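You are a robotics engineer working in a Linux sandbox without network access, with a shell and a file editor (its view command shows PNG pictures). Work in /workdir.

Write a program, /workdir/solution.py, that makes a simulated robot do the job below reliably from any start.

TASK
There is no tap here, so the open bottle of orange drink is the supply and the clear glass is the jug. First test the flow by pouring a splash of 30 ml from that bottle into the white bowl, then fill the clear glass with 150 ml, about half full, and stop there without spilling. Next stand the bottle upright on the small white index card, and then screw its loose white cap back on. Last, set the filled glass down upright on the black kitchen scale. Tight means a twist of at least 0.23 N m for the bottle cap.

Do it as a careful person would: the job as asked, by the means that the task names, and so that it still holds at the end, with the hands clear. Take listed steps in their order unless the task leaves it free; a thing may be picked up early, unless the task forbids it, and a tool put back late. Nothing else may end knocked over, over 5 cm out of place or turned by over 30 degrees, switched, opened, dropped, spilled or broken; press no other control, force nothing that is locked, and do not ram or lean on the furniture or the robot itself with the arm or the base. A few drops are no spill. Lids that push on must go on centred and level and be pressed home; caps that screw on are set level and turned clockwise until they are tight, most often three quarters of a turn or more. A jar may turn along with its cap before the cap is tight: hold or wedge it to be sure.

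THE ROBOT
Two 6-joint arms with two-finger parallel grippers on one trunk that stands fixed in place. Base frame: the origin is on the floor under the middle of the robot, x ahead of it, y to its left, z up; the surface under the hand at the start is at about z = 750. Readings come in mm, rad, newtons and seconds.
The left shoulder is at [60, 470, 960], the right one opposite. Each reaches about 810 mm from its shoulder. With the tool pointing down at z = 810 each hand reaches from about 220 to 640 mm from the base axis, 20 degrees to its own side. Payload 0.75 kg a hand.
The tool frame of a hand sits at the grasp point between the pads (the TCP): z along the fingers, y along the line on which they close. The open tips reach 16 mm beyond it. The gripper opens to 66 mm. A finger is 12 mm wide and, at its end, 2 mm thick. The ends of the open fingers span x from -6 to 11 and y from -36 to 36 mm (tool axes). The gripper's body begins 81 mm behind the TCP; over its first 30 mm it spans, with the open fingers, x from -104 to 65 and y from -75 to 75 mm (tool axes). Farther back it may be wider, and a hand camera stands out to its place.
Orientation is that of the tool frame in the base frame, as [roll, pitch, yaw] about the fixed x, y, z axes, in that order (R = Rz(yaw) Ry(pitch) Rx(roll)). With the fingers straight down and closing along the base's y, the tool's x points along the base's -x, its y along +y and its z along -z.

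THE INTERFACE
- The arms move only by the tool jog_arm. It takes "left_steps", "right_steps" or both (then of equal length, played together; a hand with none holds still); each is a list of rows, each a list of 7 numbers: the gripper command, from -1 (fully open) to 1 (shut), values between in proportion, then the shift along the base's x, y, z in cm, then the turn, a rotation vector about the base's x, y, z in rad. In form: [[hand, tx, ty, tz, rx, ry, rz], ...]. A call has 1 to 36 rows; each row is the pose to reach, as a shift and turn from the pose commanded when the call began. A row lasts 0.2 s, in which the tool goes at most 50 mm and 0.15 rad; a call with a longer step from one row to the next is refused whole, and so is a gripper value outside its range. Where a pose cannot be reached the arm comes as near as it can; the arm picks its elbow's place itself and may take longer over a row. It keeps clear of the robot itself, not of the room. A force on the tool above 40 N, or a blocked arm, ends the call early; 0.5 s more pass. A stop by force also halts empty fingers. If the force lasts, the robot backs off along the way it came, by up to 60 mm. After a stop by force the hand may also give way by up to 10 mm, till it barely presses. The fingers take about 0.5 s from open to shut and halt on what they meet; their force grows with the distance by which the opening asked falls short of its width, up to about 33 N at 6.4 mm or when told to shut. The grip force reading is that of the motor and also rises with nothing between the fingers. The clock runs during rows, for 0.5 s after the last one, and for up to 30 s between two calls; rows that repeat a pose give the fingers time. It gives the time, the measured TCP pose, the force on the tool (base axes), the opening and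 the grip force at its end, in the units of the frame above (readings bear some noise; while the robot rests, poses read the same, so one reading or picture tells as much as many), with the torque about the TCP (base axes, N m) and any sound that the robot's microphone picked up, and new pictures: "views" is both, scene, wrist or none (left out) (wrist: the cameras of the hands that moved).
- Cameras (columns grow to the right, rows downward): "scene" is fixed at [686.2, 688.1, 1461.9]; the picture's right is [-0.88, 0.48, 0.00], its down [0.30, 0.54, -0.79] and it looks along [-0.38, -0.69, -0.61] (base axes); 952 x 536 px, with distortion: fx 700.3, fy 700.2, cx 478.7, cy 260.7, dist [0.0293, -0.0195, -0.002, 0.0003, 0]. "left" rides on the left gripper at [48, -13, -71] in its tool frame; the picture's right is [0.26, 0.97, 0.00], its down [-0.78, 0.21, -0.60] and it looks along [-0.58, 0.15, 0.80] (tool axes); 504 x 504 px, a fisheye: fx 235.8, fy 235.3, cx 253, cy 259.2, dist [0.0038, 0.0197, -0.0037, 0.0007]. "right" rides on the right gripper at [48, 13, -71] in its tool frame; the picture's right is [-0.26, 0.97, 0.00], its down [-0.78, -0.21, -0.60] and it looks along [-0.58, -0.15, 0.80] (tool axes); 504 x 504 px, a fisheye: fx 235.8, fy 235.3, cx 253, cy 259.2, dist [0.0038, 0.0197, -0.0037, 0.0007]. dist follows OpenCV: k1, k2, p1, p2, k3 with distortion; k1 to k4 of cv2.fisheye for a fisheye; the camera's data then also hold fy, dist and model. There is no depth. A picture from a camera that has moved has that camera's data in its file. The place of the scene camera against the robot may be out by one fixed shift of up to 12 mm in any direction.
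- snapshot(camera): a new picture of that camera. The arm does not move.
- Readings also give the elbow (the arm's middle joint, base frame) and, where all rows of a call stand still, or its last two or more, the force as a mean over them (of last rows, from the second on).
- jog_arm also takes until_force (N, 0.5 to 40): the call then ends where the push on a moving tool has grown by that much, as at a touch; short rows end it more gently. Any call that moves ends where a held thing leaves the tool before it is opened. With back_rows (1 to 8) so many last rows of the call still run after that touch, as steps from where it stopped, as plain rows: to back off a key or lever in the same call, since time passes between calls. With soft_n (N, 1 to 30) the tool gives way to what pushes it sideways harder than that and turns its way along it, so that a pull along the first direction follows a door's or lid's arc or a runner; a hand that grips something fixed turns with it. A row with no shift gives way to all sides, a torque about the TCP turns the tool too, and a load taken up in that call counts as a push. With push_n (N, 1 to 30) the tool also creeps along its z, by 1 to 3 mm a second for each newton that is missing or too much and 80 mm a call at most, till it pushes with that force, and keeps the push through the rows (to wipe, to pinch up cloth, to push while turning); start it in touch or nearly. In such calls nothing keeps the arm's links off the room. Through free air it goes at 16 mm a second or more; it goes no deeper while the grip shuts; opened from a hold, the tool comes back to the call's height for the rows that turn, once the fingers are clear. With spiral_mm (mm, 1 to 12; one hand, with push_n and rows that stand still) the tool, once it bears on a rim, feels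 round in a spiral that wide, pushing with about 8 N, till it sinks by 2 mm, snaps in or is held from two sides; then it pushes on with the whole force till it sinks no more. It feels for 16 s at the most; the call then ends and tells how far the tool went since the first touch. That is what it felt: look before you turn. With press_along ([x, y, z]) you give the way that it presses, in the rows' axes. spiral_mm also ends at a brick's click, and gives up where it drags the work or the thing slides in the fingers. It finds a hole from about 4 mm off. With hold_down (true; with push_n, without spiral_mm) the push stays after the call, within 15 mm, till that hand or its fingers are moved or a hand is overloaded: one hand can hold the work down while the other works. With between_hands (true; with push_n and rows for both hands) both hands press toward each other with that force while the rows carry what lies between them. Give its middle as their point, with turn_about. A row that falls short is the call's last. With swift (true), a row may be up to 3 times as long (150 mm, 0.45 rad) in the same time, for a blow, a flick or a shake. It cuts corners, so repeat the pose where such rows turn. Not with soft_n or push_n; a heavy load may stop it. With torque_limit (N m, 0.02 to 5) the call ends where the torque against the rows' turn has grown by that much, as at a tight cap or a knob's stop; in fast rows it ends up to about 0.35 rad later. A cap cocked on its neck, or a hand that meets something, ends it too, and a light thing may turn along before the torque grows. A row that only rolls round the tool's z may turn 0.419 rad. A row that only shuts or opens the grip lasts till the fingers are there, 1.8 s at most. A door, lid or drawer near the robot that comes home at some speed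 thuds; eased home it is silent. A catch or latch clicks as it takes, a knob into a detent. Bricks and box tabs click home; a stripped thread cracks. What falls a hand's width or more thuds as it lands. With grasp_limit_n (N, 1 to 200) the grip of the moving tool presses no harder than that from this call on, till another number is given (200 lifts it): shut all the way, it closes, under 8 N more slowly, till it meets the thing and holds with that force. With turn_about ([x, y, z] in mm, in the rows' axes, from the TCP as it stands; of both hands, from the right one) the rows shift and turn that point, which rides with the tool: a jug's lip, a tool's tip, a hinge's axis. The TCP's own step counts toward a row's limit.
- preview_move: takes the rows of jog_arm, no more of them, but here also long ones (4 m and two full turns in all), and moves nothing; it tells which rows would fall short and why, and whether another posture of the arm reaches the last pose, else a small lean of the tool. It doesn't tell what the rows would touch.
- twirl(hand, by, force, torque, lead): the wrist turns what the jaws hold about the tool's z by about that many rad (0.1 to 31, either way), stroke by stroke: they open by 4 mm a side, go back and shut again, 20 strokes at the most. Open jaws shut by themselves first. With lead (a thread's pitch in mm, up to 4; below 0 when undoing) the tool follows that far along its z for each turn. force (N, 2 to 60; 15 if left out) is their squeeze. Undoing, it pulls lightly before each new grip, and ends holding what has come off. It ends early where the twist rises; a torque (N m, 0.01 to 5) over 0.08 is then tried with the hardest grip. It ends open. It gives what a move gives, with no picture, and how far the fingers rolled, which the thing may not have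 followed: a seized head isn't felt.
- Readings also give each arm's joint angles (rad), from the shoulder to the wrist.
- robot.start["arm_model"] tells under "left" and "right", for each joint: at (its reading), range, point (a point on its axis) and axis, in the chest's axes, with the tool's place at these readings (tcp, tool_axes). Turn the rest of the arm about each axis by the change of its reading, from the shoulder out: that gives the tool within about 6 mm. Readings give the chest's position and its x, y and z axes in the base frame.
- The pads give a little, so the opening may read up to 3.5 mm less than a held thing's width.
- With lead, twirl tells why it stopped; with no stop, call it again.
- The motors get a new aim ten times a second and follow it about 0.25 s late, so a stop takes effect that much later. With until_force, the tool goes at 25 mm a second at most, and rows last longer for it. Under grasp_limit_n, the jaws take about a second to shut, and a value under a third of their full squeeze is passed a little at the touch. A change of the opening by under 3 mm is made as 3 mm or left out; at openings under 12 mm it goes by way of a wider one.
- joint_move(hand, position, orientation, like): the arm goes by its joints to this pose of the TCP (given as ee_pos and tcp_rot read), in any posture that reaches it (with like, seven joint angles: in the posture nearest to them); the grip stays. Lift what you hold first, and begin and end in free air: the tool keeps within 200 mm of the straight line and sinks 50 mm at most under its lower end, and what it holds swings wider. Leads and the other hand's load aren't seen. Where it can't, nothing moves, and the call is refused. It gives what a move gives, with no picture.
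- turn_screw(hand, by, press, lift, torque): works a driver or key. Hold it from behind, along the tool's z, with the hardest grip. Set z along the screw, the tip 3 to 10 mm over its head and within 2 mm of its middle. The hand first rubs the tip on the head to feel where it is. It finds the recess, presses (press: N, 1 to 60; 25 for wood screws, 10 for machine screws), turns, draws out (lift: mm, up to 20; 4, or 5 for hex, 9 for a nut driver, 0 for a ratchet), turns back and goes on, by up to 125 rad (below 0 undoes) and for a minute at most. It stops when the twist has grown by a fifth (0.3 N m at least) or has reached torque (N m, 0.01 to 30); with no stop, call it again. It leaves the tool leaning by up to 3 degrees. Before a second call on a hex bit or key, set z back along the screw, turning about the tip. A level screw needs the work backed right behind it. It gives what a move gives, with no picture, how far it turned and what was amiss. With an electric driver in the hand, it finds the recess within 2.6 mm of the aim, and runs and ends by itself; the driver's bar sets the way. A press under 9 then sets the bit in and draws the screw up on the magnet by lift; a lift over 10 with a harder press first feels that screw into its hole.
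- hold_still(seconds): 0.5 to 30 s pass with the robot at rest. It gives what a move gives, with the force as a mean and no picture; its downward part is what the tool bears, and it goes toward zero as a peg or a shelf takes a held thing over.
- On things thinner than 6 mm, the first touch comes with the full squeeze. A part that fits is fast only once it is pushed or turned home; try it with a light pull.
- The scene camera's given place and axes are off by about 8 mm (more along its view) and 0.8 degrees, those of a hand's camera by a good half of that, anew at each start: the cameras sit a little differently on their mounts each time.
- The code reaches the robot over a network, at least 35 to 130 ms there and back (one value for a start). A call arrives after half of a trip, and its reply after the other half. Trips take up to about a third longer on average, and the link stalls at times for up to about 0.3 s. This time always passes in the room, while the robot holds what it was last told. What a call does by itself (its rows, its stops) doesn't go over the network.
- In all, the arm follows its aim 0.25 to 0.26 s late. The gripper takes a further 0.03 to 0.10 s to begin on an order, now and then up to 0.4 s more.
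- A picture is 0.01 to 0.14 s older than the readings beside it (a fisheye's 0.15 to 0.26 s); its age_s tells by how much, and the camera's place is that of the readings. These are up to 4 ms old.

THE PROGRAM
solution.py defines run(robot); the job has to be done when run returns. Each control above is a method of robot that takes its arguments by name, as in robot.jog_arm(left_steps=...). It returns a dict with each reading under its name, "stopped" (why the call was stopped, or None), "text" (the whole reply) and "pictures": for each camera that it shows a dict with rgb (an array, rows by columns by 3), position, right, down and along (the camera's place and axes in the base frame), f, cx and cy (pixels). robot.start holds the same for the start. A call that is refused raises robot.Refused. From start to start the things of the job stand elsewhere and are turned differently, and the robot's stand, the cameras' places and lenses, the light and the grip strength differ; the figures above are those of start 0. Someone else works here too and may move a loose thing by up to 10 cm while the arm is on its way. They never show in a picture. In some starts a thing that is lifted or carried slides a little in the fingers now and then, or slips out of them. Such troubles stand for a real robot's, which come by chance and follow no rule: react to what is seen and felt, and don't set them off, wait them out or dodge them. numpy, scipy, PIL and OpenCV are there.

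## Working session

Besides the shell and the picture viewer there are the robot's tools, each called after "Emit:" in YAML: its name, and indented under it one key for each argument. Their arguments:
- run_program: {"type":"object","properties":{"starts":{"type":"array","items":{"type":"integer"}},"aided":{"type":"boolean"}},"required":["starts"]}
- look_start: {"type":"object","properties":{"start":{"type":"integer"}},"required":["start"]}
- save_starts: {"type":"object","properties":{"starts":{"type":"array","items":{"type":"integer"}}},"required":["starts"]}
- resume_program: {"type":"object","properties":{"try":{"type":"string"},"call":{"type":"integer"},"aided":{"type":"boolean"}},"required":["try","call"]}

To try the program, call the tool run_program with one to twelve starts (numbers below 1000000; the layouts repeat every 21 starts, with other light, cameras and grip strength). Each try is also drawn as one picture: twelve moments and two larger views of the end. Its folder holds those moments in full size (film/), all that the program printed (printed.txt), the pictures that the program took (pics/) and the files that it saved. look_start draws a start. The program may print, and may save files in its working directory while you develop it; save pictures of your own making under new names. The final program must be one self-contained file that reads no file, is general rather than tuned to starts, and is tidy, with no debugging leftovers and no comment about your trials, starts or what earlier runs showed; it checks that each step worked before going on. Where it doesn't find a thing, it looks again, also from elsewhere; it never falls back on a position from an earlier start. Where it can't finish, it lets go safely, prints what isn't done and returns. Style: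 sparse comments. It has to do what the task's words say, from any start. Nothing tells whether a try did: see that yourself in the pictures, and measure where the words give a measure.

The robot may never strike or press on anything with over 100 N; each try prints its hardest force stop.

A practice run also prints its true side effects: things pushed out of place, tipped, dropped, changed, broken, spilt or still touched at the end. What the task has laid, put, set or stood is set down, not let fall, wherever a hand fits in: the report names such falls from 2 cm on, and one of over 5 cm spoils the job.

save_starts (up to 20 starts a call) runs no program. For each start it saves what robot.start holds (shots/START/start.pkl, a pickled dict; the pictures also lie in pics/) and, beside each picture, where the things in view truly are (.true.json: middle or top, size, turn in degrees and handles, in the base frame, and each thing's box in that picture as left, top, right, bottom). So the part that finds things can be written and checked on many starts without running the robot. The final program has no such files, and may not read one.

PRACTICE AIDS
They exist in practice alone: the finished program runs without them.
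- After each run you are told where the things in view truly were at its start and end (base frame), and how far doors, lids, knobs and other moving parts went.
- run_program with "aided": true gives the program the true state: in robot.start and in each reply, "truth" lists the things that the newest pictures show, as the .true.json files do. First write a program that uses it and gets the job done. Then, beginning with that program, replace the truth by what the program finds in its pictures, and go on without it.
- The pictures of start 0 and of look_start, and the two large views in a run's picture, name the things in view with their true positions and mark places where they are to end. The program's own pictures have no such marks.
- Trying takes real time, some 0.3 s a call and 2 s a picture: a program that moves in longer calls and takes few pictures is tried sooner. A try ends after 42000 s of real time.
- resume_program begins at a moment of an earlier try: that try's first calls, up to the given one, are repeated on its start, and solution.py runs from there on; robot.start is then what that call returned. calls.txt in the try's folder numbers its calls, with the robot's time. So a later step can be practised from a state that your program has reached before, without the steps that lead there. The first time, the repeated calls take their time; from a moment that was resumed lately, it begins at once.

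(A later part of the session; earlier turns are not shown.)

```bash
cd /workdir; ls; wc -l src/* dev/*.py solution.py
```

```text
dev
old
pics
runs
shots
solution.py
src
start0
tmp
view
   405 src/a_arm.py
   319 src/b_vision.py
   165 src/c_pour.py
   526 src/d_job.py
     5 dev/build.py
    36 dev/cam.py
    17 dev/crop.py
    15 dev/e1.py
    11 dev/e2.py
    17 dev/e3.py
    21 dev/e4.py
    15 dev/e5.py
    38 dev/e6.py
    66 dev/e7.py
    54 dev/e8.py
    51 dev/f1.py
    21 dev/f2.py
    15 dev/f3.py
    36 dev/f4.py
    46 dev/f5.py
    74 dev/fake.py
    25 dev/fakepour.py
    25 dev/fitk.py
    33 dev/harness.py
    18 dev/lay.py
   196 dev/lib0.py
    50 dev/log.py
    10 dev/mont.py
    50 dev/off.py
    19 dev/plot.py
    14 dev/sheet.py
     5 dev/short.py
     6 dev/t1.py
    24 dev/t10.py
    64 dev/t11.py
    21 dev/t12.py
    10 dev/t13.py
    28 dev/t14.py
     9 dev/t15.py
    16 dev/t16.py
     9 dev/t17.py
    13 dev/t18.py
    14 dev/t19.py
     7 dev/t2.py
    12 dev/t20.py
    22 dev/t21.py
    14 dev/t22.py
     7 dev/t23.py
     7 dev/t24.py
    18 dev/t25.py
     8 dev/t26.py
    13 dev/t27.py
     6 dev/t3.py
     9 dev/t4.py
    21 dev/t5.py
     9 dev/t6.py
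    18 dev/t7.py
    22 dev/t8.py
    20 dev/t9.py
    14 dev/tab.py
     8 dev/trace.py
     9 dev/trace2.py
  1550 solution.py
  4406 total
```

```bash
cd /workdir; cat src/a_arm.py
```

```text
"""Pour 30 ml into the bowl and 150 ml into the glass, cap the bottle on the card, set the glass on the scale.

Lengths are in mm and angles in rad, in the base frame, unless a name says otherwise.
"""
import re
from collections import namedtuple
from contextlib import suppress

import cv2
import numpy as np
from scipy.ndimage import map_coordinates
from scipy.spatial.transform import Rotation

TABLE = 750.0
UP = np.array([0.0, 0.0, 1.0])


class Trouble(Exception):
    """A step did not work and could not be mended."""


class Lost(Trouble):
    """A held thing has left the fingers."""


class Slid(Trouble):
    """A held thing has slid so far that it has to be gripped anew."""


def rot(vector):
    return Rotation.from_rotvec(np.array(vector, float)).as_matrix()


def rotvec(matrix):
    return Rotation.from_matrix(matrix).as_rotvec()


def rot_y(angle):
    return rot([0, angle, 0])


def rot_z(angle):
    return rot([0, 0, angle])


def tilt_to(up):
    return Rotation.align_vectors([up], [UP])[0].as_matrix()


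def heading(angle):
    return np.array([np.cos(angle), np.sin(angle), 0.0])


def at(xy, z):
    return np.array([xy[0], xy[1], z], float)


def span(a, b):
    return float(np.hypot(a[0] - b[0], a[1] - b[1]))


def tool(yaw, pitch, roll=0.0):
    """Fingers along yaw, pitched below the horizontal; the camera is below at roll 0 and on top at roll pi."""
    z = heading(yaw) * np.cos(pitch) - UP * np.sin(pitch)
    y = heading(yaw + np.pi / 2)
    return np.stack([np.cross(y, z), y, z], 1) @ rot_z(roll)


def ease(count):
    u = np.arange(1, count + 1) / count
    return 0.6 * u + 0.4 * u * u * (3 - 2 * u)


class Arm:
    """Moves one arm along joint paths, commanding ahead of each joint's sag and friction."""

    UPPER, KINK, FORE, HAND = np.hypot(60, 300), np.arctan2(60, 300), 300.0, 199.7
    LOW = np.array([-3.0, -1.8, 0.3, -3.0, 0.06, -2.9])
    HIGH = np.array([3.0, 1.215, 3.05, 3.0, 2.17, 2.9])
    STIFFNESS = np.array([145e3, 220e3])
    EASY_REACH = 545.0
    CLEAR = TABLE + 235
    PARKED = np.array([0.1, 0.1, 1.3, 0.0, 1.7, 0.0])
    BALLS = np.array([[x, 0, -96] for x in (-84, -50, 0, 45)] + [[48, 0, -87], [0, 0, -150], [0, 0, -200]]
                     + [[3, s * y, z] for y, z in ((30, -96), (56, -96), (44, -50), (38, -22), (34, 4)) for s in (-1, 1)])
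    RADII = np.array([22.0] * 13 + [15.0] * 2 + [9.0] * 2)

    def __init__(self, bot, name):
        self.bot, self.name = bot, name
        self.side = 1.0 if name == 'right' else -1.0
        start = bot.state
        self.shoulder = np.array(start['chest position']) + start['arm_model'][name]['point'][1]
        self.sag = np.array([0.0, 0.025, 0.006, 0.0, 0.003, 0.0])
        self.friction = np.array([0.003, 0.021, 0.008, 0.003, 0.006, 0.003])
        self.aim, self.aim_known = self.q, False
        self.grip = -1.0
        self.load = 0.0
        self.held_width = None

    def read(self, what):
        return np.array(self.bot.state[f'{self.name}_{what}'], float)

    @property
    def q(self):
        return np.delete(self.read('joint angles'), 2)

    @property
    def p(self):
        return self.forward(self.q)[0]

    @property
    def R(self):
        return self.forward(self.q)[1]

    @property
    def opening(self):
        return float(self.read('grip_width'))

    def forward(self, q):
        base = rot_z(self.side * q[0])
        fore = base @ rot_y(q[1] + q[2])
        elbow = self.shoulder + base @ rot_y(q[1]) @ [60, 0, 300]
        R = fore @ rot_z(self.side * q[3]) @ rot_y(q[4]) @ rot_z(self.side * q[5])
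        return elbow + fore[:, 2] * self.FORE + R[:, 2] * self.HAND, R, elbow

    def inverse(self, p, R):
        w = p - R[:, 2] * self.HAND - self.shoulder
        cos = np.clip((w @ w - self.UPPER ** 2 - self.FORE ** 2) / (2 * self.UPPER * self.FORE), -1, 1)
        bend = np.arccos(cos)
        lift = np.arctan2(np.hypot(w[0], w[1]), w[2]) - np.arctan2(self.FORE * np.sin(bend), self.UPPER + self.FORE * cos)
        return self.with_wrist([self.side * np.arctan2(w[1], w[0]), lift - self.KINK, bend + self.KINK], R)

    def with_wrist(self, q, R):
        M = (rot_z(self.side * q[0]) @ rot_y(q[1] + q[2])).T @ R
        wrist = [self.side * np.arctan2(M[1, 2], M[0, 2]), np.arccos(np.clip(M[2, 2], -1, 1)),
                 self.side * np.arctan2(M[2, 1], -M[2, 0])]
        return np.r_[q[:3], wrist]

    def bearing(self, p):
        return float(np.arctan2(p[1] - self.shoulder[1], p[0] - self.shoulder[0]))

    def reach(self, p, R):
        return float(np.linalg.norm(p - R[:, 2] * self.HAND - self.shoulder))

    def can(self, p, R, reach=EASY_REACH):
        q, spare = self.inverse(p, R), np.array([0, 0, 0, 0.15, 0.12, 0.15])
        return self.reach(p, R) <= reach and bool(np.all(q > self.LOW + spare) and np.all(q < self.HIGH - spare))

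    def lowest(self, p, R):
        return ((p + self.BALLS @ R.T)[:, 2] - self.RADII).min()

    def room(self, p, R, place, radius, top):
        """The gap between the hand and an upright cylinder."""
        balls = p + self.BALLS @ R.T
        aside = np.hypot(balls[:, 0] - place[0], balls[:, 1] - place[1]) - radius
        return float((np.hypot(np.maximum(aside, 0), np.maximum(balls[:, 2] - top, 0)) - self.RADII).min())

    def room_to(self, p, R, other_p, other_R):
        """The gap between the two hands in these poses."""
        mine, theirs = p + self.BALLS @ R.T, other_p + self.BALLS @ other_R.T
        return float((np.linalg.norm(mine[:, None] - theirs, axis=2) - self.RADII[:, None] - self.RADII).min())

    def yielding(self, q, force):
        """How far the joints give way to a downward force on the tool."""
        p, _, elbow = self.forward(q)
        levers = np.array([span(p, self.shoulder), span(p, self.shoulder) - span(elbow, self.shoulder)])
        return np.r_[0, force * levers / self.STIFFNESS, 0, 0, 0]

    def take_over(self):
        """Make the commanded pose a known one, as it is not at the start or after a stop of either arm."""
        self.aim = self.q - self.sag
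        aim = self.aim - self.yielding(self.q, self.load)
        p, R, _ = self.forward(aim)
        with suppress(Trouble):
            self.bot.call('joint_move', hand=self.name, position=p.tolist(),
                          orientation=Rotation.from_matrix(R).as_euler('xyz').tolist(), like=self.read('joint angles').tolist())
            self.aim, self.aim_known = aim, True

    def send(self, aims, **options):
        """Command these joint angles, a row each; gives the reason for a stop, or None."""
        rows, last = [], self.aim
        for aim in aims:
            (a, A, _), (b, B, _) = self.forward(last), self.forward(aim)
            count = int(max(np.linalg.norm(b - a) / 46, np.linalg.norm(rotvec(B @ A.T)) / 0.135)) + 1
            rows += [last + (aim - last) * (i + 1) / count for i in range(count)]
            last = aim
        for first in range(0, len(rows), 36):
            p0, R0, _ = self.forward(self.aim)
            poses = [self.forward(q) for q in rows[first:first + 36]]
            steps = [[self.grip, *((p - p0) / 10).tolist(), *rotvec(R @ R0.T).tolist()] for p, R, _ in poses]
            reply = self.bot.call('jog_arm', **{f'{self.name}_steps': steps}, **options)
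            stopped = reply['stopped']
            short = reply.get(f'{self.name} hand out of reach, approached as far as the arm can') or ''
            done = int(re.findall(r'row (\d+)', short)[-1]) if 'would meet' in short else len(steps)
            self.aim = rows[first + done - 1]
            for arm in (self.bot.left, self.bot.right) if stopped else ():
                arm.aim, arm.aim_known = arm.q - arm.sag, False
            self.check_hold(stopped or '')
            if stopped or done < len(steps):
                return stopped or short
        return None

    def check_hold(self, stopped):
        if self.held_width is None:
            return
        if 'held thing left' in stopped or self.opening < self.held_width - 10:
            raise Lost(f'the {self.name} hand lost what it held')
        if self.opening < self.held_width - 1.8:
            self.held_width = self.opening
            raise Slid(f'what the {self.name} hand holds has slid')

    def follow(self, path, press=0.0, learn=True, lean=0, rest=1, **options):
        """Follow joint angles. press: newtons downward; lean: the way that shoulder and elbow both push."""
        if not self.aim_known:
            self.take_over()
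        start, way = self.q, np.zeros(6)
        passed, aims = start.copy(), []
        for q in path:
            moved = np.abs(q - passed) > 0.0012
            way[moved], passed[moved] = np.sign(q - passed)[moved], q[moved]
            if lean:
                way[1:3] = lean
            if press:
                way[1], way[2] = 1, way[2] or 1
            aim = q - self.sag - self.yielding(q, self.load - press) + way * self.friction
            aims.append(np.where(way == 0, self.aim, aim))
        stopped = self.send(aims + aims[-1:] * rest, **options)
        if learn and self.aim_known and not stopped and not press:
            error = self.q - path[-1]
            valid = (way != 0) & ((np.abs(self.q - start) > 0.001) | (error * way < 0)) & (np.abs(error) < 0.04)
            self.sag += 0.55 * error * valid
            self.friction = np.maximum(self.friction - 0.25 * error * way * valid, 0.001)
        return stopped

    def straight(self, p, R, step, turn, about):
        p0, R0, _ = self.forward(self.q)
        w = rotvec(R @ R0.T)
        a, b = p0 + R0 @ about, p + R @ about
        path = []
        for u in ease(int(max(np.linalg.norm(b - a) / step, np.linalg.norm(w) / turn)) + 1):
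            Ru = rot(w * u) @ R0
            path.append(self.inverse(a + (b - a) * u - Ru @ about, Ru))
        if np.any(path[-1] < self.LOW) or np.any(path[-1] > self.HIGH):
            raise Trouble(f'the {self.name} hand cannot reach {np.round(p).tolist()}')
        return path

    def line(self, p, R=None, step=25.0, turn=0.08, within=4.0, about=(0, 0, 0), **options):
        """A straight move through free air; step and turn are per row of 0.2 s."""
        R = self.R if R is None else R
        for attempt in range(4):
            stopped = self.follow(self.straight(p, R, step, turn, np.array(about, float)), **options)
            if stopped:
                if attempt >= 2:
                    raise Trouble(f'the {self.name} arm was stopped: {stopped}')
                step, turn = step / 2, turn / 2
            elif np.linalg.norm(self.p - p) < within and np.linalg.norm(rotvec(R @ self.R.T)) < 0.01 * within:
                return
        if np.linalg.norm(self.p - p) > 15:
            raise Trouble(f'the {self.name} arm did not arrive')

    def raised(self, q):
        """These joint angles, with the shoulder turned up until the hand is above everything on the table."""
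        q, R = np.array(q, float), self.forward(q)[1]
        for _ in range(4):
            p = self.forward(q)[0]
            missing = self.CLEAR - self.lowest(p, R)
            if missing > 0.5:
                q = self.with_wrist(q - [0, missing / span(p - R[:, 2] * self.HAND, self.shoulder), 0, 0, 0, 0], R)
        return q

    def swing(self, q, step=0.11, shape=np.array, **options):
        """A move by the joints; shape may alter the angles along the way."""
        for _ in range(3):
            start = self.q
            path = [shape(start + (q - start) * u) for u in ease(int(np.abs(q - start).max() / step) + 1)]
            stopped = self.follow(path, **options)
            if not stopped:
                return
            step /= 2
        raise Trouble(f'the {self.name} arm was stopped: {stopped}')

    def lifted(self, q):
        """Like raised, but the wrist keeps its angles."""
        p, R, _ = self.forward(q)
        missing = max(self.CLEAR - self.lowest(p, R), 0)
        return q - [0, missing / max(span(p, self.shoulder), 150), 0, 0, 0, 0]

    def travel(self, q):
        """Up, over everything and down to these joint angles, with nothing in the hand that could spill."""
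        up, over = self.raised(self.q), self.raised(q)
        if np.abs(up - self.q).max() > 0.005:
            self.swing(up, 0.06, lean=-1)
        self.draw_in(self.EASY_REACH)
        self.swing(over, shape=self.lifted)
        if np.abs(over - q).max() > 0.005:
            self.swing(q, 0.05)

    def park(self):
        self.travel(self.PARKED)

    def stretch(self, p, R):
        """Near full stretch, shoulder and elbow turning against each other read as a large force: go up and over."""
        def level(q):
            return self.with_wrist(q, R)

        for _ in range(2):
            start, goal = self.q, self.inverse(p, R)
            goal = level(np.minimum(goal, self.HIGH))
            shoulder, elbow = (goal - start)[1:3]
            if shoulder * elbow < 0 and abs(elbow) > 0.02:
                over = level([goal[0], min(start[1], goal[1]), min(start[2], goal[2])])
                self.swing(over, 0.05, level, lean=-1)
                if self.q[1] - over[1] > 0.07:
                    raise Trouble(f'the {self.name} arm does not rise')
                shoulder = 1
            self.swing(goal, 0.04, level, lean=np.sign(shoulder))
            if np.linalg.norm(self.p - self.forward(goal)[0]) < 4:
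                return

    def draw_in(self, reach, height=None):
        p, R = at(self.p, height or self.p[2]), self.R
        if self.reach(p, R) > reach + 10:
            wrist = p - R[:, 2] * self.HAND - self.shoulder
            self.stretch(p - at(wrist, 0) * (1 - np.sqrt(reach ** 2 - wrist[2] ** 2) / np.hypot(*wrist[:2])), R)
        elif height:
            self.line(p, step=18)

    def burden(self, q):
        """The shoulder's work, as a distance. Beyond about 590 it can hold the load but not raise it."""
        p, R, _ = self.forward(q)
        return (p - R[:, 2] * (self.HAND - 98) - self.shoulder) @ heading(self.side * q[0]) + 39 * (self.load - 4.4)

    def pick_up(self, rise):
        """Lift straight up or, far out, by the elbow, which is strong enough at any distance."""
        R, top, path = self.R, self.p[2] + rise, [self.q]
        if self.burden(self.q) < 560:
            return self.line(at(self.p, top), step=6, within=6)
        for row in range(1, 30):
            if self.forward(path[-1])[0][2] < top:
                path.append(self.with_wrist(path[-1] - [0, 0, min(0.005 * row, 0.02), 0, 0, 0], R))
        self.follow(path, learn=False, lean=-1)

    def folded(self, turn, bearing):
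        """The joint angles with the hand turned outward by so much and the TCP on this bearing."""
        q = self.with_wrist(self.q, rot_z(-self.side * turn) @ self.R)
        return q + [self.side * (bearing - self.bearing(self.forward(q)[0])), 0, 0, 0, 0, 0]

    def hoist(self, height, room):
        """Raise a load that hangs clear of the table, folding the hand in where the shoulder needs that.

        room(p) tells how free a place on the way is.
        """
        for limit in (572, 545, 520):
            start = self.bearing(self.p)
            turn = next((turn for turn in np.arange(0, 1.6, 0.1) if self.burden(self.folded(turn, start)) < limit), 1.6)
            if turn:
                ways = [[self.folded(turn * u, start + aside * u) for u in ease(int(turn / 0.07) + 1)]
                        for aside in sorted(np.arange(-0.3, 0.31, 0.05), key=abs)]
                self.follow(max(ways, key=lambda way: sum(room(self.forward(q)[0]) for q in way)), learn=False, lean=-1)
            q, R = self.q, self.R
            self.follow([self.with_wrist(q - [0, rise, 0, 0, 0, 0], R) for rise in (0.01, 0.025, 0.04, 0.05)], learn=False, lean=-1)
            if q[1] - self.q[1] > 0.028:
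                self.draw_in(505, height)
                return
        raise Trouble(f'the {self.name} arm cannot raise the load')

    def lower(self, floor, step=4.0):
        """Go down until something bears the hand, at most to this height; gives whether it did."""
        p, R = self.p, self.R
        for z in np.arange(p[2] - step, floor - step, -step):
            stopped = self.follow([self.inverse(at(p, z), R)], learn=False, lean=1)
            if stopped or self.p[2] - z > 7:
                self.relax()
                return True
        return False

    def relax(self):
        """Stay here, pressing no more than the hand's load does."""
        self.send([self.q - self.sag] * 2)

    def set_opening(self, width, **options):
        self.grip = float(np.clip(1 - width / 33, -1, 1))
        self.send([self.aim] * 4, **options)
        return self.opening

    def release(self, width=66.0):
        self.held_width, self.load = None, 0.0
        self.set_opening(width)


class Bot:
    """The robot's newest readings and its two arms."""

    def __init__(self, robot):
        self.robot = robot
        self.state = dict(robot.start)
        self.left, self.right = Arm(self, 'left'), Arm(self, 'right')

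    def call(self, control, **arguments):
        try:
            reply = getattr(self.robot, control)(**arguments)
        except self.robot.Refused as refusal:
            raise Trouble(f'{control} was refused: {refusal}') from refusal
        self.state.update(reply)
        return reply
```

```bash
cd /workdir; cat src/c_pour.py; cat dev/f5.py; cat dev/harness.py; cat dev/log.py
```

```text
class Spout:
    """The mouth of the bottle in the left hand, over a vessel. The bottle tilts to the hand's right."""

    LOOK, READY, NEAR, LAST = 0.95, 1.17, 1.28, 1.78
    ASIDE, SHORT = 90.0, 8.0
    LAG = 0.9

    def __init__(self, hold, shape, place):
        self.hold, self.arm, self.shape = hold, hold.arm, shape
        self.place, self.up, self.view, self.unseen = place, UP, None, 0
        for turn in np.arange(0.5, 1.4, 0.1):
            self.yaw = self.arm.bearing(place) + turn
            if self.arm.reach(*self.pose(1.45)) > 255:
                break

    @property
    def tilt(self):
        return float(np.arccos(self.arm.R @ self.hold.axis @ self.up))

    def pose(self, tilt, short=SHORT):
        """The mouth is so far short of the vessel's middle, and high enough for the bottle's foot to clear everything."""
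        hold, axis = self.hold, heading(self.yaw)
        level = tool(self.yaw, 0.06, np.pi)
        R = tilt_to(self.up) @ rot(axis * tilt) @ tilt_to(level @ hold.axis).T @ level
        rise = max(95 + 204 * np.cos(tilt) + 35.5 * np.sin(tilt) + 0.22 * (short - self.SHORT), 156)
        mouth = self.place + short * np.cross(UP, axis) + (rise - self.shape.height) * UP
        return mouth - R @ (hold.point + 17 * hold.axis), R

    def checked(self, stopped):
        if stopped:
            raise Trouble(f'the left arm was stopped: {stopped}')

    def sweep(self, tilt, shorts=(SHORT, SHORT), step=0.06, **options):
        start, (first, last) = self.tilt, shorts
        count = int(max(abs(tilt - start) / step, abs(last - first) / 14)) + 1
        path = [self.arm.inverse(*self.pose(start + (tilt - start) * u, first + (last - first) * u)) for u in ease(count)]
        self.checked(self.arm.follow(path, **options))

    def roll(self, *angles):
        """Tilt by the last joint alone, a row for each angle."""
        self.checked(self.arm.send([self.arm.aim + [0, 0, 0, 0, 0, self.arm.side * angle] for angle in angles]))

    def locate(self, radius):
        self.view = self.hold.view(*BOTTLE_RINGS)
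        seen = self.view.find(self.shape, self.place, radius)
        if not seen or seen.score < 0.5:
            return False
        self.place, self.up, self.unseen = seen.level, seen.up, 0
        return True

    def track(self):
        view = self.view = self.hold.view(*BOTTLE_RINGS)
        tilt = tilt_to(self.up)
        seen = view.refine(self.shape, view.tcp + tilt @ (self.place - view.tcp), 0.0)
        place = view.tcp + tilt.T @ (seen.place - view.tcp)
        self.unseen += 1
        if seen.score > 0.45 and np.linalg.norm(place - self.place) < 15:
            self.place, self.unseen = (self.place + place) / 2, 0

    def arrive(self):
        """Come to the side of the vessel, from which it can be seen. If it is not there, look from all round."""
        first = self.place
        for shift in ((0, 0), (0, 80), (-70, 0), (0, -80), (70, 0)):
            self.place = first + rot_z(self.yaw) @ at(shift, 0)
            self.arm.line(*self.pose(min(self.tilt, self.LOOK), self.ASIDE), step=22, turn=0.06, within=8)
            self.sweep(self.LOOK, (self.ASIDE, self.ASIDE))
            if self.locate(130):
                return
        raise Trouble(f'the {self.shape.name} was not found')

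    def aim(self):
        self.arm.line(*self.pose(self.LOOK, self.ASIDE), step=18, within=8)
        self.sweep(self.READY - 0.08, (self.ASIDE, self.SHORT))
        self.sweep(self.READY)
        for _ in range(4):
            if not self.locate(25):
                return False
            p, R = self.pose(self.READY)
            if span(p, self.arm.p) < 4:
                break
            self.arm.line(p, R, step=8, turn=0.03, within=3)
        return True

    def pour(self, gauge, target, fastest, slack):
        """Pour until the gauge shows the target in ml; gives whether it does."""
        amount, flowing = gauge(), False
        for _ in range(4):
            if amount > target - slack or self.unseen > 3:
                break
            if flowing:
                self.roll(0.02, 0.04, 0.05)
            flowing = self.run_to(gauge, target, fastest, flowing)
            self.roll(*[0] * 6)
            self.track()
            amount = gauge()
        return amount > target - slack

    def run_to(self, gauge, target, fastest, flowing):
        """Tilt on bit by bit, slowing toward the end, and tilt back so that what is under way makes up the target."""
        tilt, history, wait = self.tilt, [], 0.0
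        for _ in range(120):
            self.track()
            amount = gauge()
            history.append((self.arm.bot.state['t'], amount))
            flow = np.polyfit(*np.transpose(history[-3:]), 1)[0] if len(history) > 2 else 0.0
            flowing = flowing or amount > history[0][1] + 3
            wait = (target - amount) / max(flow, 0.5) - self.LAG
            if wait < 1.1 or tilt > self.LAST or (self.unseen > 3 and not flowing):
                break
            step = (0.02 if tilt < self.NEAR else 0.009) * (flow < np.clip((target - amount) / 4, 2.5, fastest))
            tilt += step
            if flowing:
                self.roll(step)
            else:
                self.checked(self.arm.follow([self.arm.inverse(*self.pose(tilt))], rest=0, learn=False))
        self.roll(*[0] * int(wait / 0.2 if 0 < wait < 1.1 else 0), -0.035, -0.06, -0.07)
        return flowing

    def leave(self):
        if self.tilt > self.LOOK + 0.05:
            self.sweep(min(self.tilt, self.READY))
            self.sweep(self.LOOK, (self.SHORT, self.ASIDE))


class BowlGauge:
    """The deeper the pool in the white bowl, the less blue comes back from its floor."""

    FLOOR = np.vstack([circle(radius, -60, 2 * radius, None, 0).points for radius in range(4, 27, 2)])
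    WALL = np.vstack([circle(radius, z, 90, None, 0).points for radius, z in ((68, -7), (65, -13))])

    def __init__(self, spout):
        self.spout = spout

    def tint(self, points):
        view = self.spout.view
        pixels = view.standing(self.spout.place, self.spout.up, points)
        pixels = pixels[view.sample(view.clear, pixels) > 0]
        red, blue = (view.sample(view.rgb[..., channel], pixels) + 2 for channel in (0, 2))
        return np.median(np.log(red / blue)) if len(pixels) > 20 else np.nan

    def __call__(self):
        depth = np.nan_to_num(self.tint(self.FLOOR) - self.tint(self.WALL))
        return 30 * (max(depth, 0) / 0.85) ** 1.3


class GlassGauge:
    """The right camera looks at the glass from the side and follows the drink up the far wall."""

    HEIGHTS = np.arange(8, 75, 0.5)

    def __init__(self, eye, place, up):
        self.eye, self.place, self.up = eye, place, up
        self.empty = self.redness()

    def redness(self):
        view = self.eye.look()
        angles = np.arctan2(*(self.place - view.centre)[1::-1]) + np.linspace(-0.7, 0.7, 15)
        points = np.array([[35 * heading(angle) + UP * (z - 92) for angle in angles] for z in self.HEIGHTS])
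        pixels = view.standing(self.place, self.up, points)
        red, green = (view.sample(view.rgb[..., channel], pixels) + 4 for channel in (0, 1))
        return (red - green) / (red + green)

    def __call__(self):
        filled = np.clip((np.median(self.redness() - self.empty, 1) - 0.04) / 0.08, 0, 1)
        return 3.85 * 0.5 * filled.sum()
def weigh(j):
    L, Rr, hold = j.left, j.right, j.hold; TAG[0] = 'weigh'; S = true('scale'); hold.inspect()
    R = hold.upright(j.side_on(L, at(S, 950))[1]); L.line(at(S - R @ hold.point, j.CARRY), R)
    yaw = Rr.bearing(S) + 0.25; Rr.travel(Rr.inverse(at(S - heading(yaw) * 170, 930), tool(yaw, 0.8)))
    z = hold.origin[0][2] + 18 + hold.slide; L.held_width = None; L.line(at(L.p, z + 14), step=14); L.lower(z - 35); load = L.load; L.release(46)
    L.send([L.aim] * 5); shot(j.bot, 'right', 'WEIGH'); TAG[0] = 'weigh'
    yaw += 0.55; Rr.line(at(S - heading(yaw) * 190, 930), tool(yaw, 0.8), within=12); shot(j.bot, 'right', 'WEIGH2'); TAG[0] = 'weigh'; Rr.park()
    for k in range(4):
        seen = hold.eye.look().held(BOTTLE, hold.place, L.R @ hold.axis, 0.08) if not k else hold.eye.look().find(BOTTLE._replace(height=205), hold.place, 40)
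        L.line(seen.place + UP * 1.5 - 9 * L.R[:, 2], step=6, within=2); p0 = L.p
        L.set_opening(0); hold.point = np.array([-2., 0, 9]); L.held_width, L.load = 34.8, load
        try: L.pick_up(42); break
        except Lost: L.release(); L.line(p0 - 40 * L.R[:, 2]); hold.point = np.array([-2., 0, 49])
    L.line(at(L.p, j.CARRY), step=15); hold.inspect()
def _gauged(cls):
    f = cls.__call__
    def g(self):
        old = TAG[0]; TAG[0] = 'G' + cls.__name__[0]; v = f(self); TAG[0] = old; sp = JOB[0].sp; t = TRUTH[NAMES['bottle']]
        log('  gauge', cls.__name__[0], len(NCALL), sp.arm.bot.state['t'], 'ml', float(v), 'tilt', np.degrees(sp.tilt), t['tilt'], 'unseen', sp.unseen, 'place', sp.place, 'g', sp.arm.opening, 'wall', round(time.time() - T0)); return v
    cls.__call__ = g
_gauged(BowlGauge); _gauged(GlassGauge); JOB = []; NCALL = []
_c2 = Bot.call
def _c3(self, control, **a): NCALL.append(0); return _c2(self, control, **a)
Bot.call = _c3
_pi = Job.pour_into
def _lpi(self, sp, *order):
    self.sp = sp; TAG[0] = 'pour'
    if sp.shape is BOWL and not NW: NW.append(1); weigh(self); TAG[0] = 'pour'
    _pi(self, sp, *order); log('POURED', sp.shape.name, told('bottle', 'bowl', 'glass')); shot(self.bot, 'scene', 'poured'); TAG[0] = 'pour'
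    sp.sweep(0, (90, 90)); weigh(self); TAG[0] = 'pour'
    if sp.shape is GLASS: self.left.line(*sp.pose(0, 90), within=10)
Job.pour_into = _lpi; NW = []
_on2 = Job.off_neck
def _lon2(self):
    d = _on2(self); log('  off_neck', d, 'true', true('bottle') - true('cap') + [0, 0, 77.5], told('cap')); return d
Job.off_neck = _lon2
def go(robot):
    j = Job(robot); L, Rr = j.left, j.right; JOB[:] = [j]; NW.clear()
    Rr.park(); j.pour(); log(told(*NAMES))
    j.survey([CARD, CAP], [Rr, L])
    j.stand_bottle(); log('STOOD', told('bottle', 'card'), 'spot', j.spot_on_card() - j.place['card'], 'miss', true('bottle') - true('card') - j.spot_on_card() + j.place['card'], 'L', span(true('bottle'), L.shoulder), 'to_left', j.to_left)
    WATCH[:] = ['bottle', 'cap']
    j.cap_bottle(); log('CAPPED', told('bottle', 'cap', 'card'))
    WATCH[:] = ['glass']
    j.survey([SCALE], [L, Rr]); j.weigh_glass(); shot(j.bot, 'left', 'WEIGH'); log('WEIGHED', told('glass', 'scale')); L.park()
def run(robot): watched(go, robot, 150)


# ---- dev harness
import builtins, pickle, signal, time, traceback
_LOG = open('log.txt', 'w'); CALLS = []; TRUTH = {}; T0 = time.time(); TAG = ['']
def log(*a): builtins.print(*[np.round(x, 1) if isinstance(x, np.ndarray) else round(x, 2) if isinstance(x, float) else x for x in a], file=_LOG, flush=True)
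def _truth(r):
    for t in r.get('truth') or []:
        if t['centre'][0] < 720 or t['name'] not in ('sports drink bottle', 'bottle cap'): TRUTH[t['name']] = t
_call = Bot.call
def _logged(self, control, **a):
    r = _call(self, control, **a); _truth(r)
    e = {k: v for k, v in self.state.items() if k not in ('pictures', 'text', 'arm_model', 'truth')}
    e.update(control=control, wall=time.time() - T0, tag=TAG[0], truth={k: dict(v) for k, v in TRUTH.items()}, aim={x.name: x.aim.copy() for x in (self.left, self.right)},
             args={k: v for k, v in a.items() if 'steps' not in k}, stopped=r.get('stopped'),
             pictures={c: {k: (cv2.imencode('.png', v)[1] if k == 'rgb' else v) for k, v in p.items()} for c, p in (r.get('pictures') or {}).items()})
    pickle.dump(e, _DUMP); _DUMP.flush()
    if r.get('stopped'): log('STOP', self.state['t'], TAG[0], r['stopped'][:110])
    return r
_DUMP = open('calls.pkl', 'wb'); Bot.call = _logged
NAMES = dict(bottle='sports drink bottle', cap='bottle cap', card='index card', bowl='cereal bowl', glass='tumbler', scale='kitchen scale')
def true(n): return np.array(TRUTH[NAMES[n]]['centre'], float)
def told(*ns): return ' '.join(f"{n}{[int(v) for v in t['centre']]}y{t['yaw']:.0f}t{t.get('tilt')}".replace(' ', '') for n in ns for t in [TRUTH.get(NAMES[n])] if t)
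def show(arm, tag, *ns): log(tag, arm.bot.state['t'], arm.name[0], arm.p, 'F', np.round(arm.read('ft_force')).astype(int).tolist(), 'Tz', float(arm.read('wrist_torque') @ arm.R[:, 2]), 'g', arm.opening, told(*ns))
def shot(bot, cam, tag): TAG[0] = tag; r = bot.call('snapshot', camera=cam); TAG[0] = ''; return r
class Watchdog(BaseException): pass
def _alarm(*a): raise Watchdog()
def watched(fn, robot, minutes):
    pickle.dump({k: v for k, v in robot.start.items()}, open('start.pkl', 'wb'))
    signal.signal(signal.SIGALRM, _alarm); signal.alarm(int(minutes * 60)); _truth(robot.start)
    try: fn(robot)
    except BaseException: log(traceback.format_exc()[-900:]); builtins.print('ended by exception')
    log('real minutes', (time.time() - T0) / 60)

def _wrap(cls, name):
    f = getattr(cls, name)
    def g(self, *a, **k):
        old = TAG[0]; TAG[0] = name
        try: return f(self, *a, **k)
        finally: TAG[0] = old
    setattr(cls, name, g)
for _n in ('survey', 'take_bottle', 'hoist_bottle', 'put_back', 'stand_bottle', 'onto_card', 'take_cap', 'hold_bottle', 'seat_cap', 'tighten_cap', 'take_glass', 'onto_scale', 'weigh_glass', 'pour', 'aim_pour'):
    if hasattr(Job, _n): _wrap(Job, _n)
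_find = View.find
def _lfind(self, shape, near, radius):
    s = _find(self, shape, near, radius)
    log('  find', TAG[0], shape.name, *(['none'] if s is None else [s.score, s.level, 'up', np.degrees(s.up[:2]), 'd', span(s.level, near)]))
    return s
View.find = _lfind
_held = View.held
def _lheld(self, shape, place, up, lean, *a):
    s = _held(self, shape, place, up, lean, *a); R = self.R
    log('  held', TAG[0], shape.name, s.score, 'at', R.T @ (s.place - self.tcp), 'axis', np.degrees(R.T @ s.up))
    return s
View.held = _lheld
_view = Eye.view
def _lview(self, picture):
    v = _view(self, picture); v.R = self.arm.R; return v
Eye.view = _lview
for _n in ('set_opening', 'lower', 'stretch', 'hoist', 'pick_up'):
    def _mk(name, f):
        def g(self, *a, **k):
            r = f(self, *a, **k); show(self, f'{name}{[round(float(x)) for x in a if isinstance(x, (int, float))]} {r if name == "lower" else ""}', *WATCH); return r
        return g
    setattr(Arm, _n, _mk(_n, getattr(Arm, _n)))
WATCH = ['bottle']

_on = Job.over_neck
def _lon(self, R):
    z = _on(self, R); log('  ring z', z, 'cap z', self.hold.place[2], 'true', true('cap') - true('bottle') - [0, 0, 77.5]); return z
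Job.over_neck = _lon
_oc = Job.on_card
def _loc(self, view):
    s = _oc(self, view); log('  on_card', s, self.place['bottle'] - self.place['card'], 'true', true('bottle') - true('card')); return s
Job.on_card = _loc
_send = Arm.send
def _lsend(self, aims, **o):
    R0 = self.R; r = _send(self, aims, **o)
    if 'spiral_mm' in o: log('  spiral', self.bot.state['text'][-400:].replace('\n', ' | '))
    if 'torque_limit' in o: show(self, f'stroke {-rotvec(self.R @ R0.T)[2]:.2f} Tv {self.read("wrist_torque")[2]}', 'bottle', 'cap', 'card')
    if r and 'would meet' in r: log('SHORT', TAG[0], r)
    return r
Arm.send = _lsend
```

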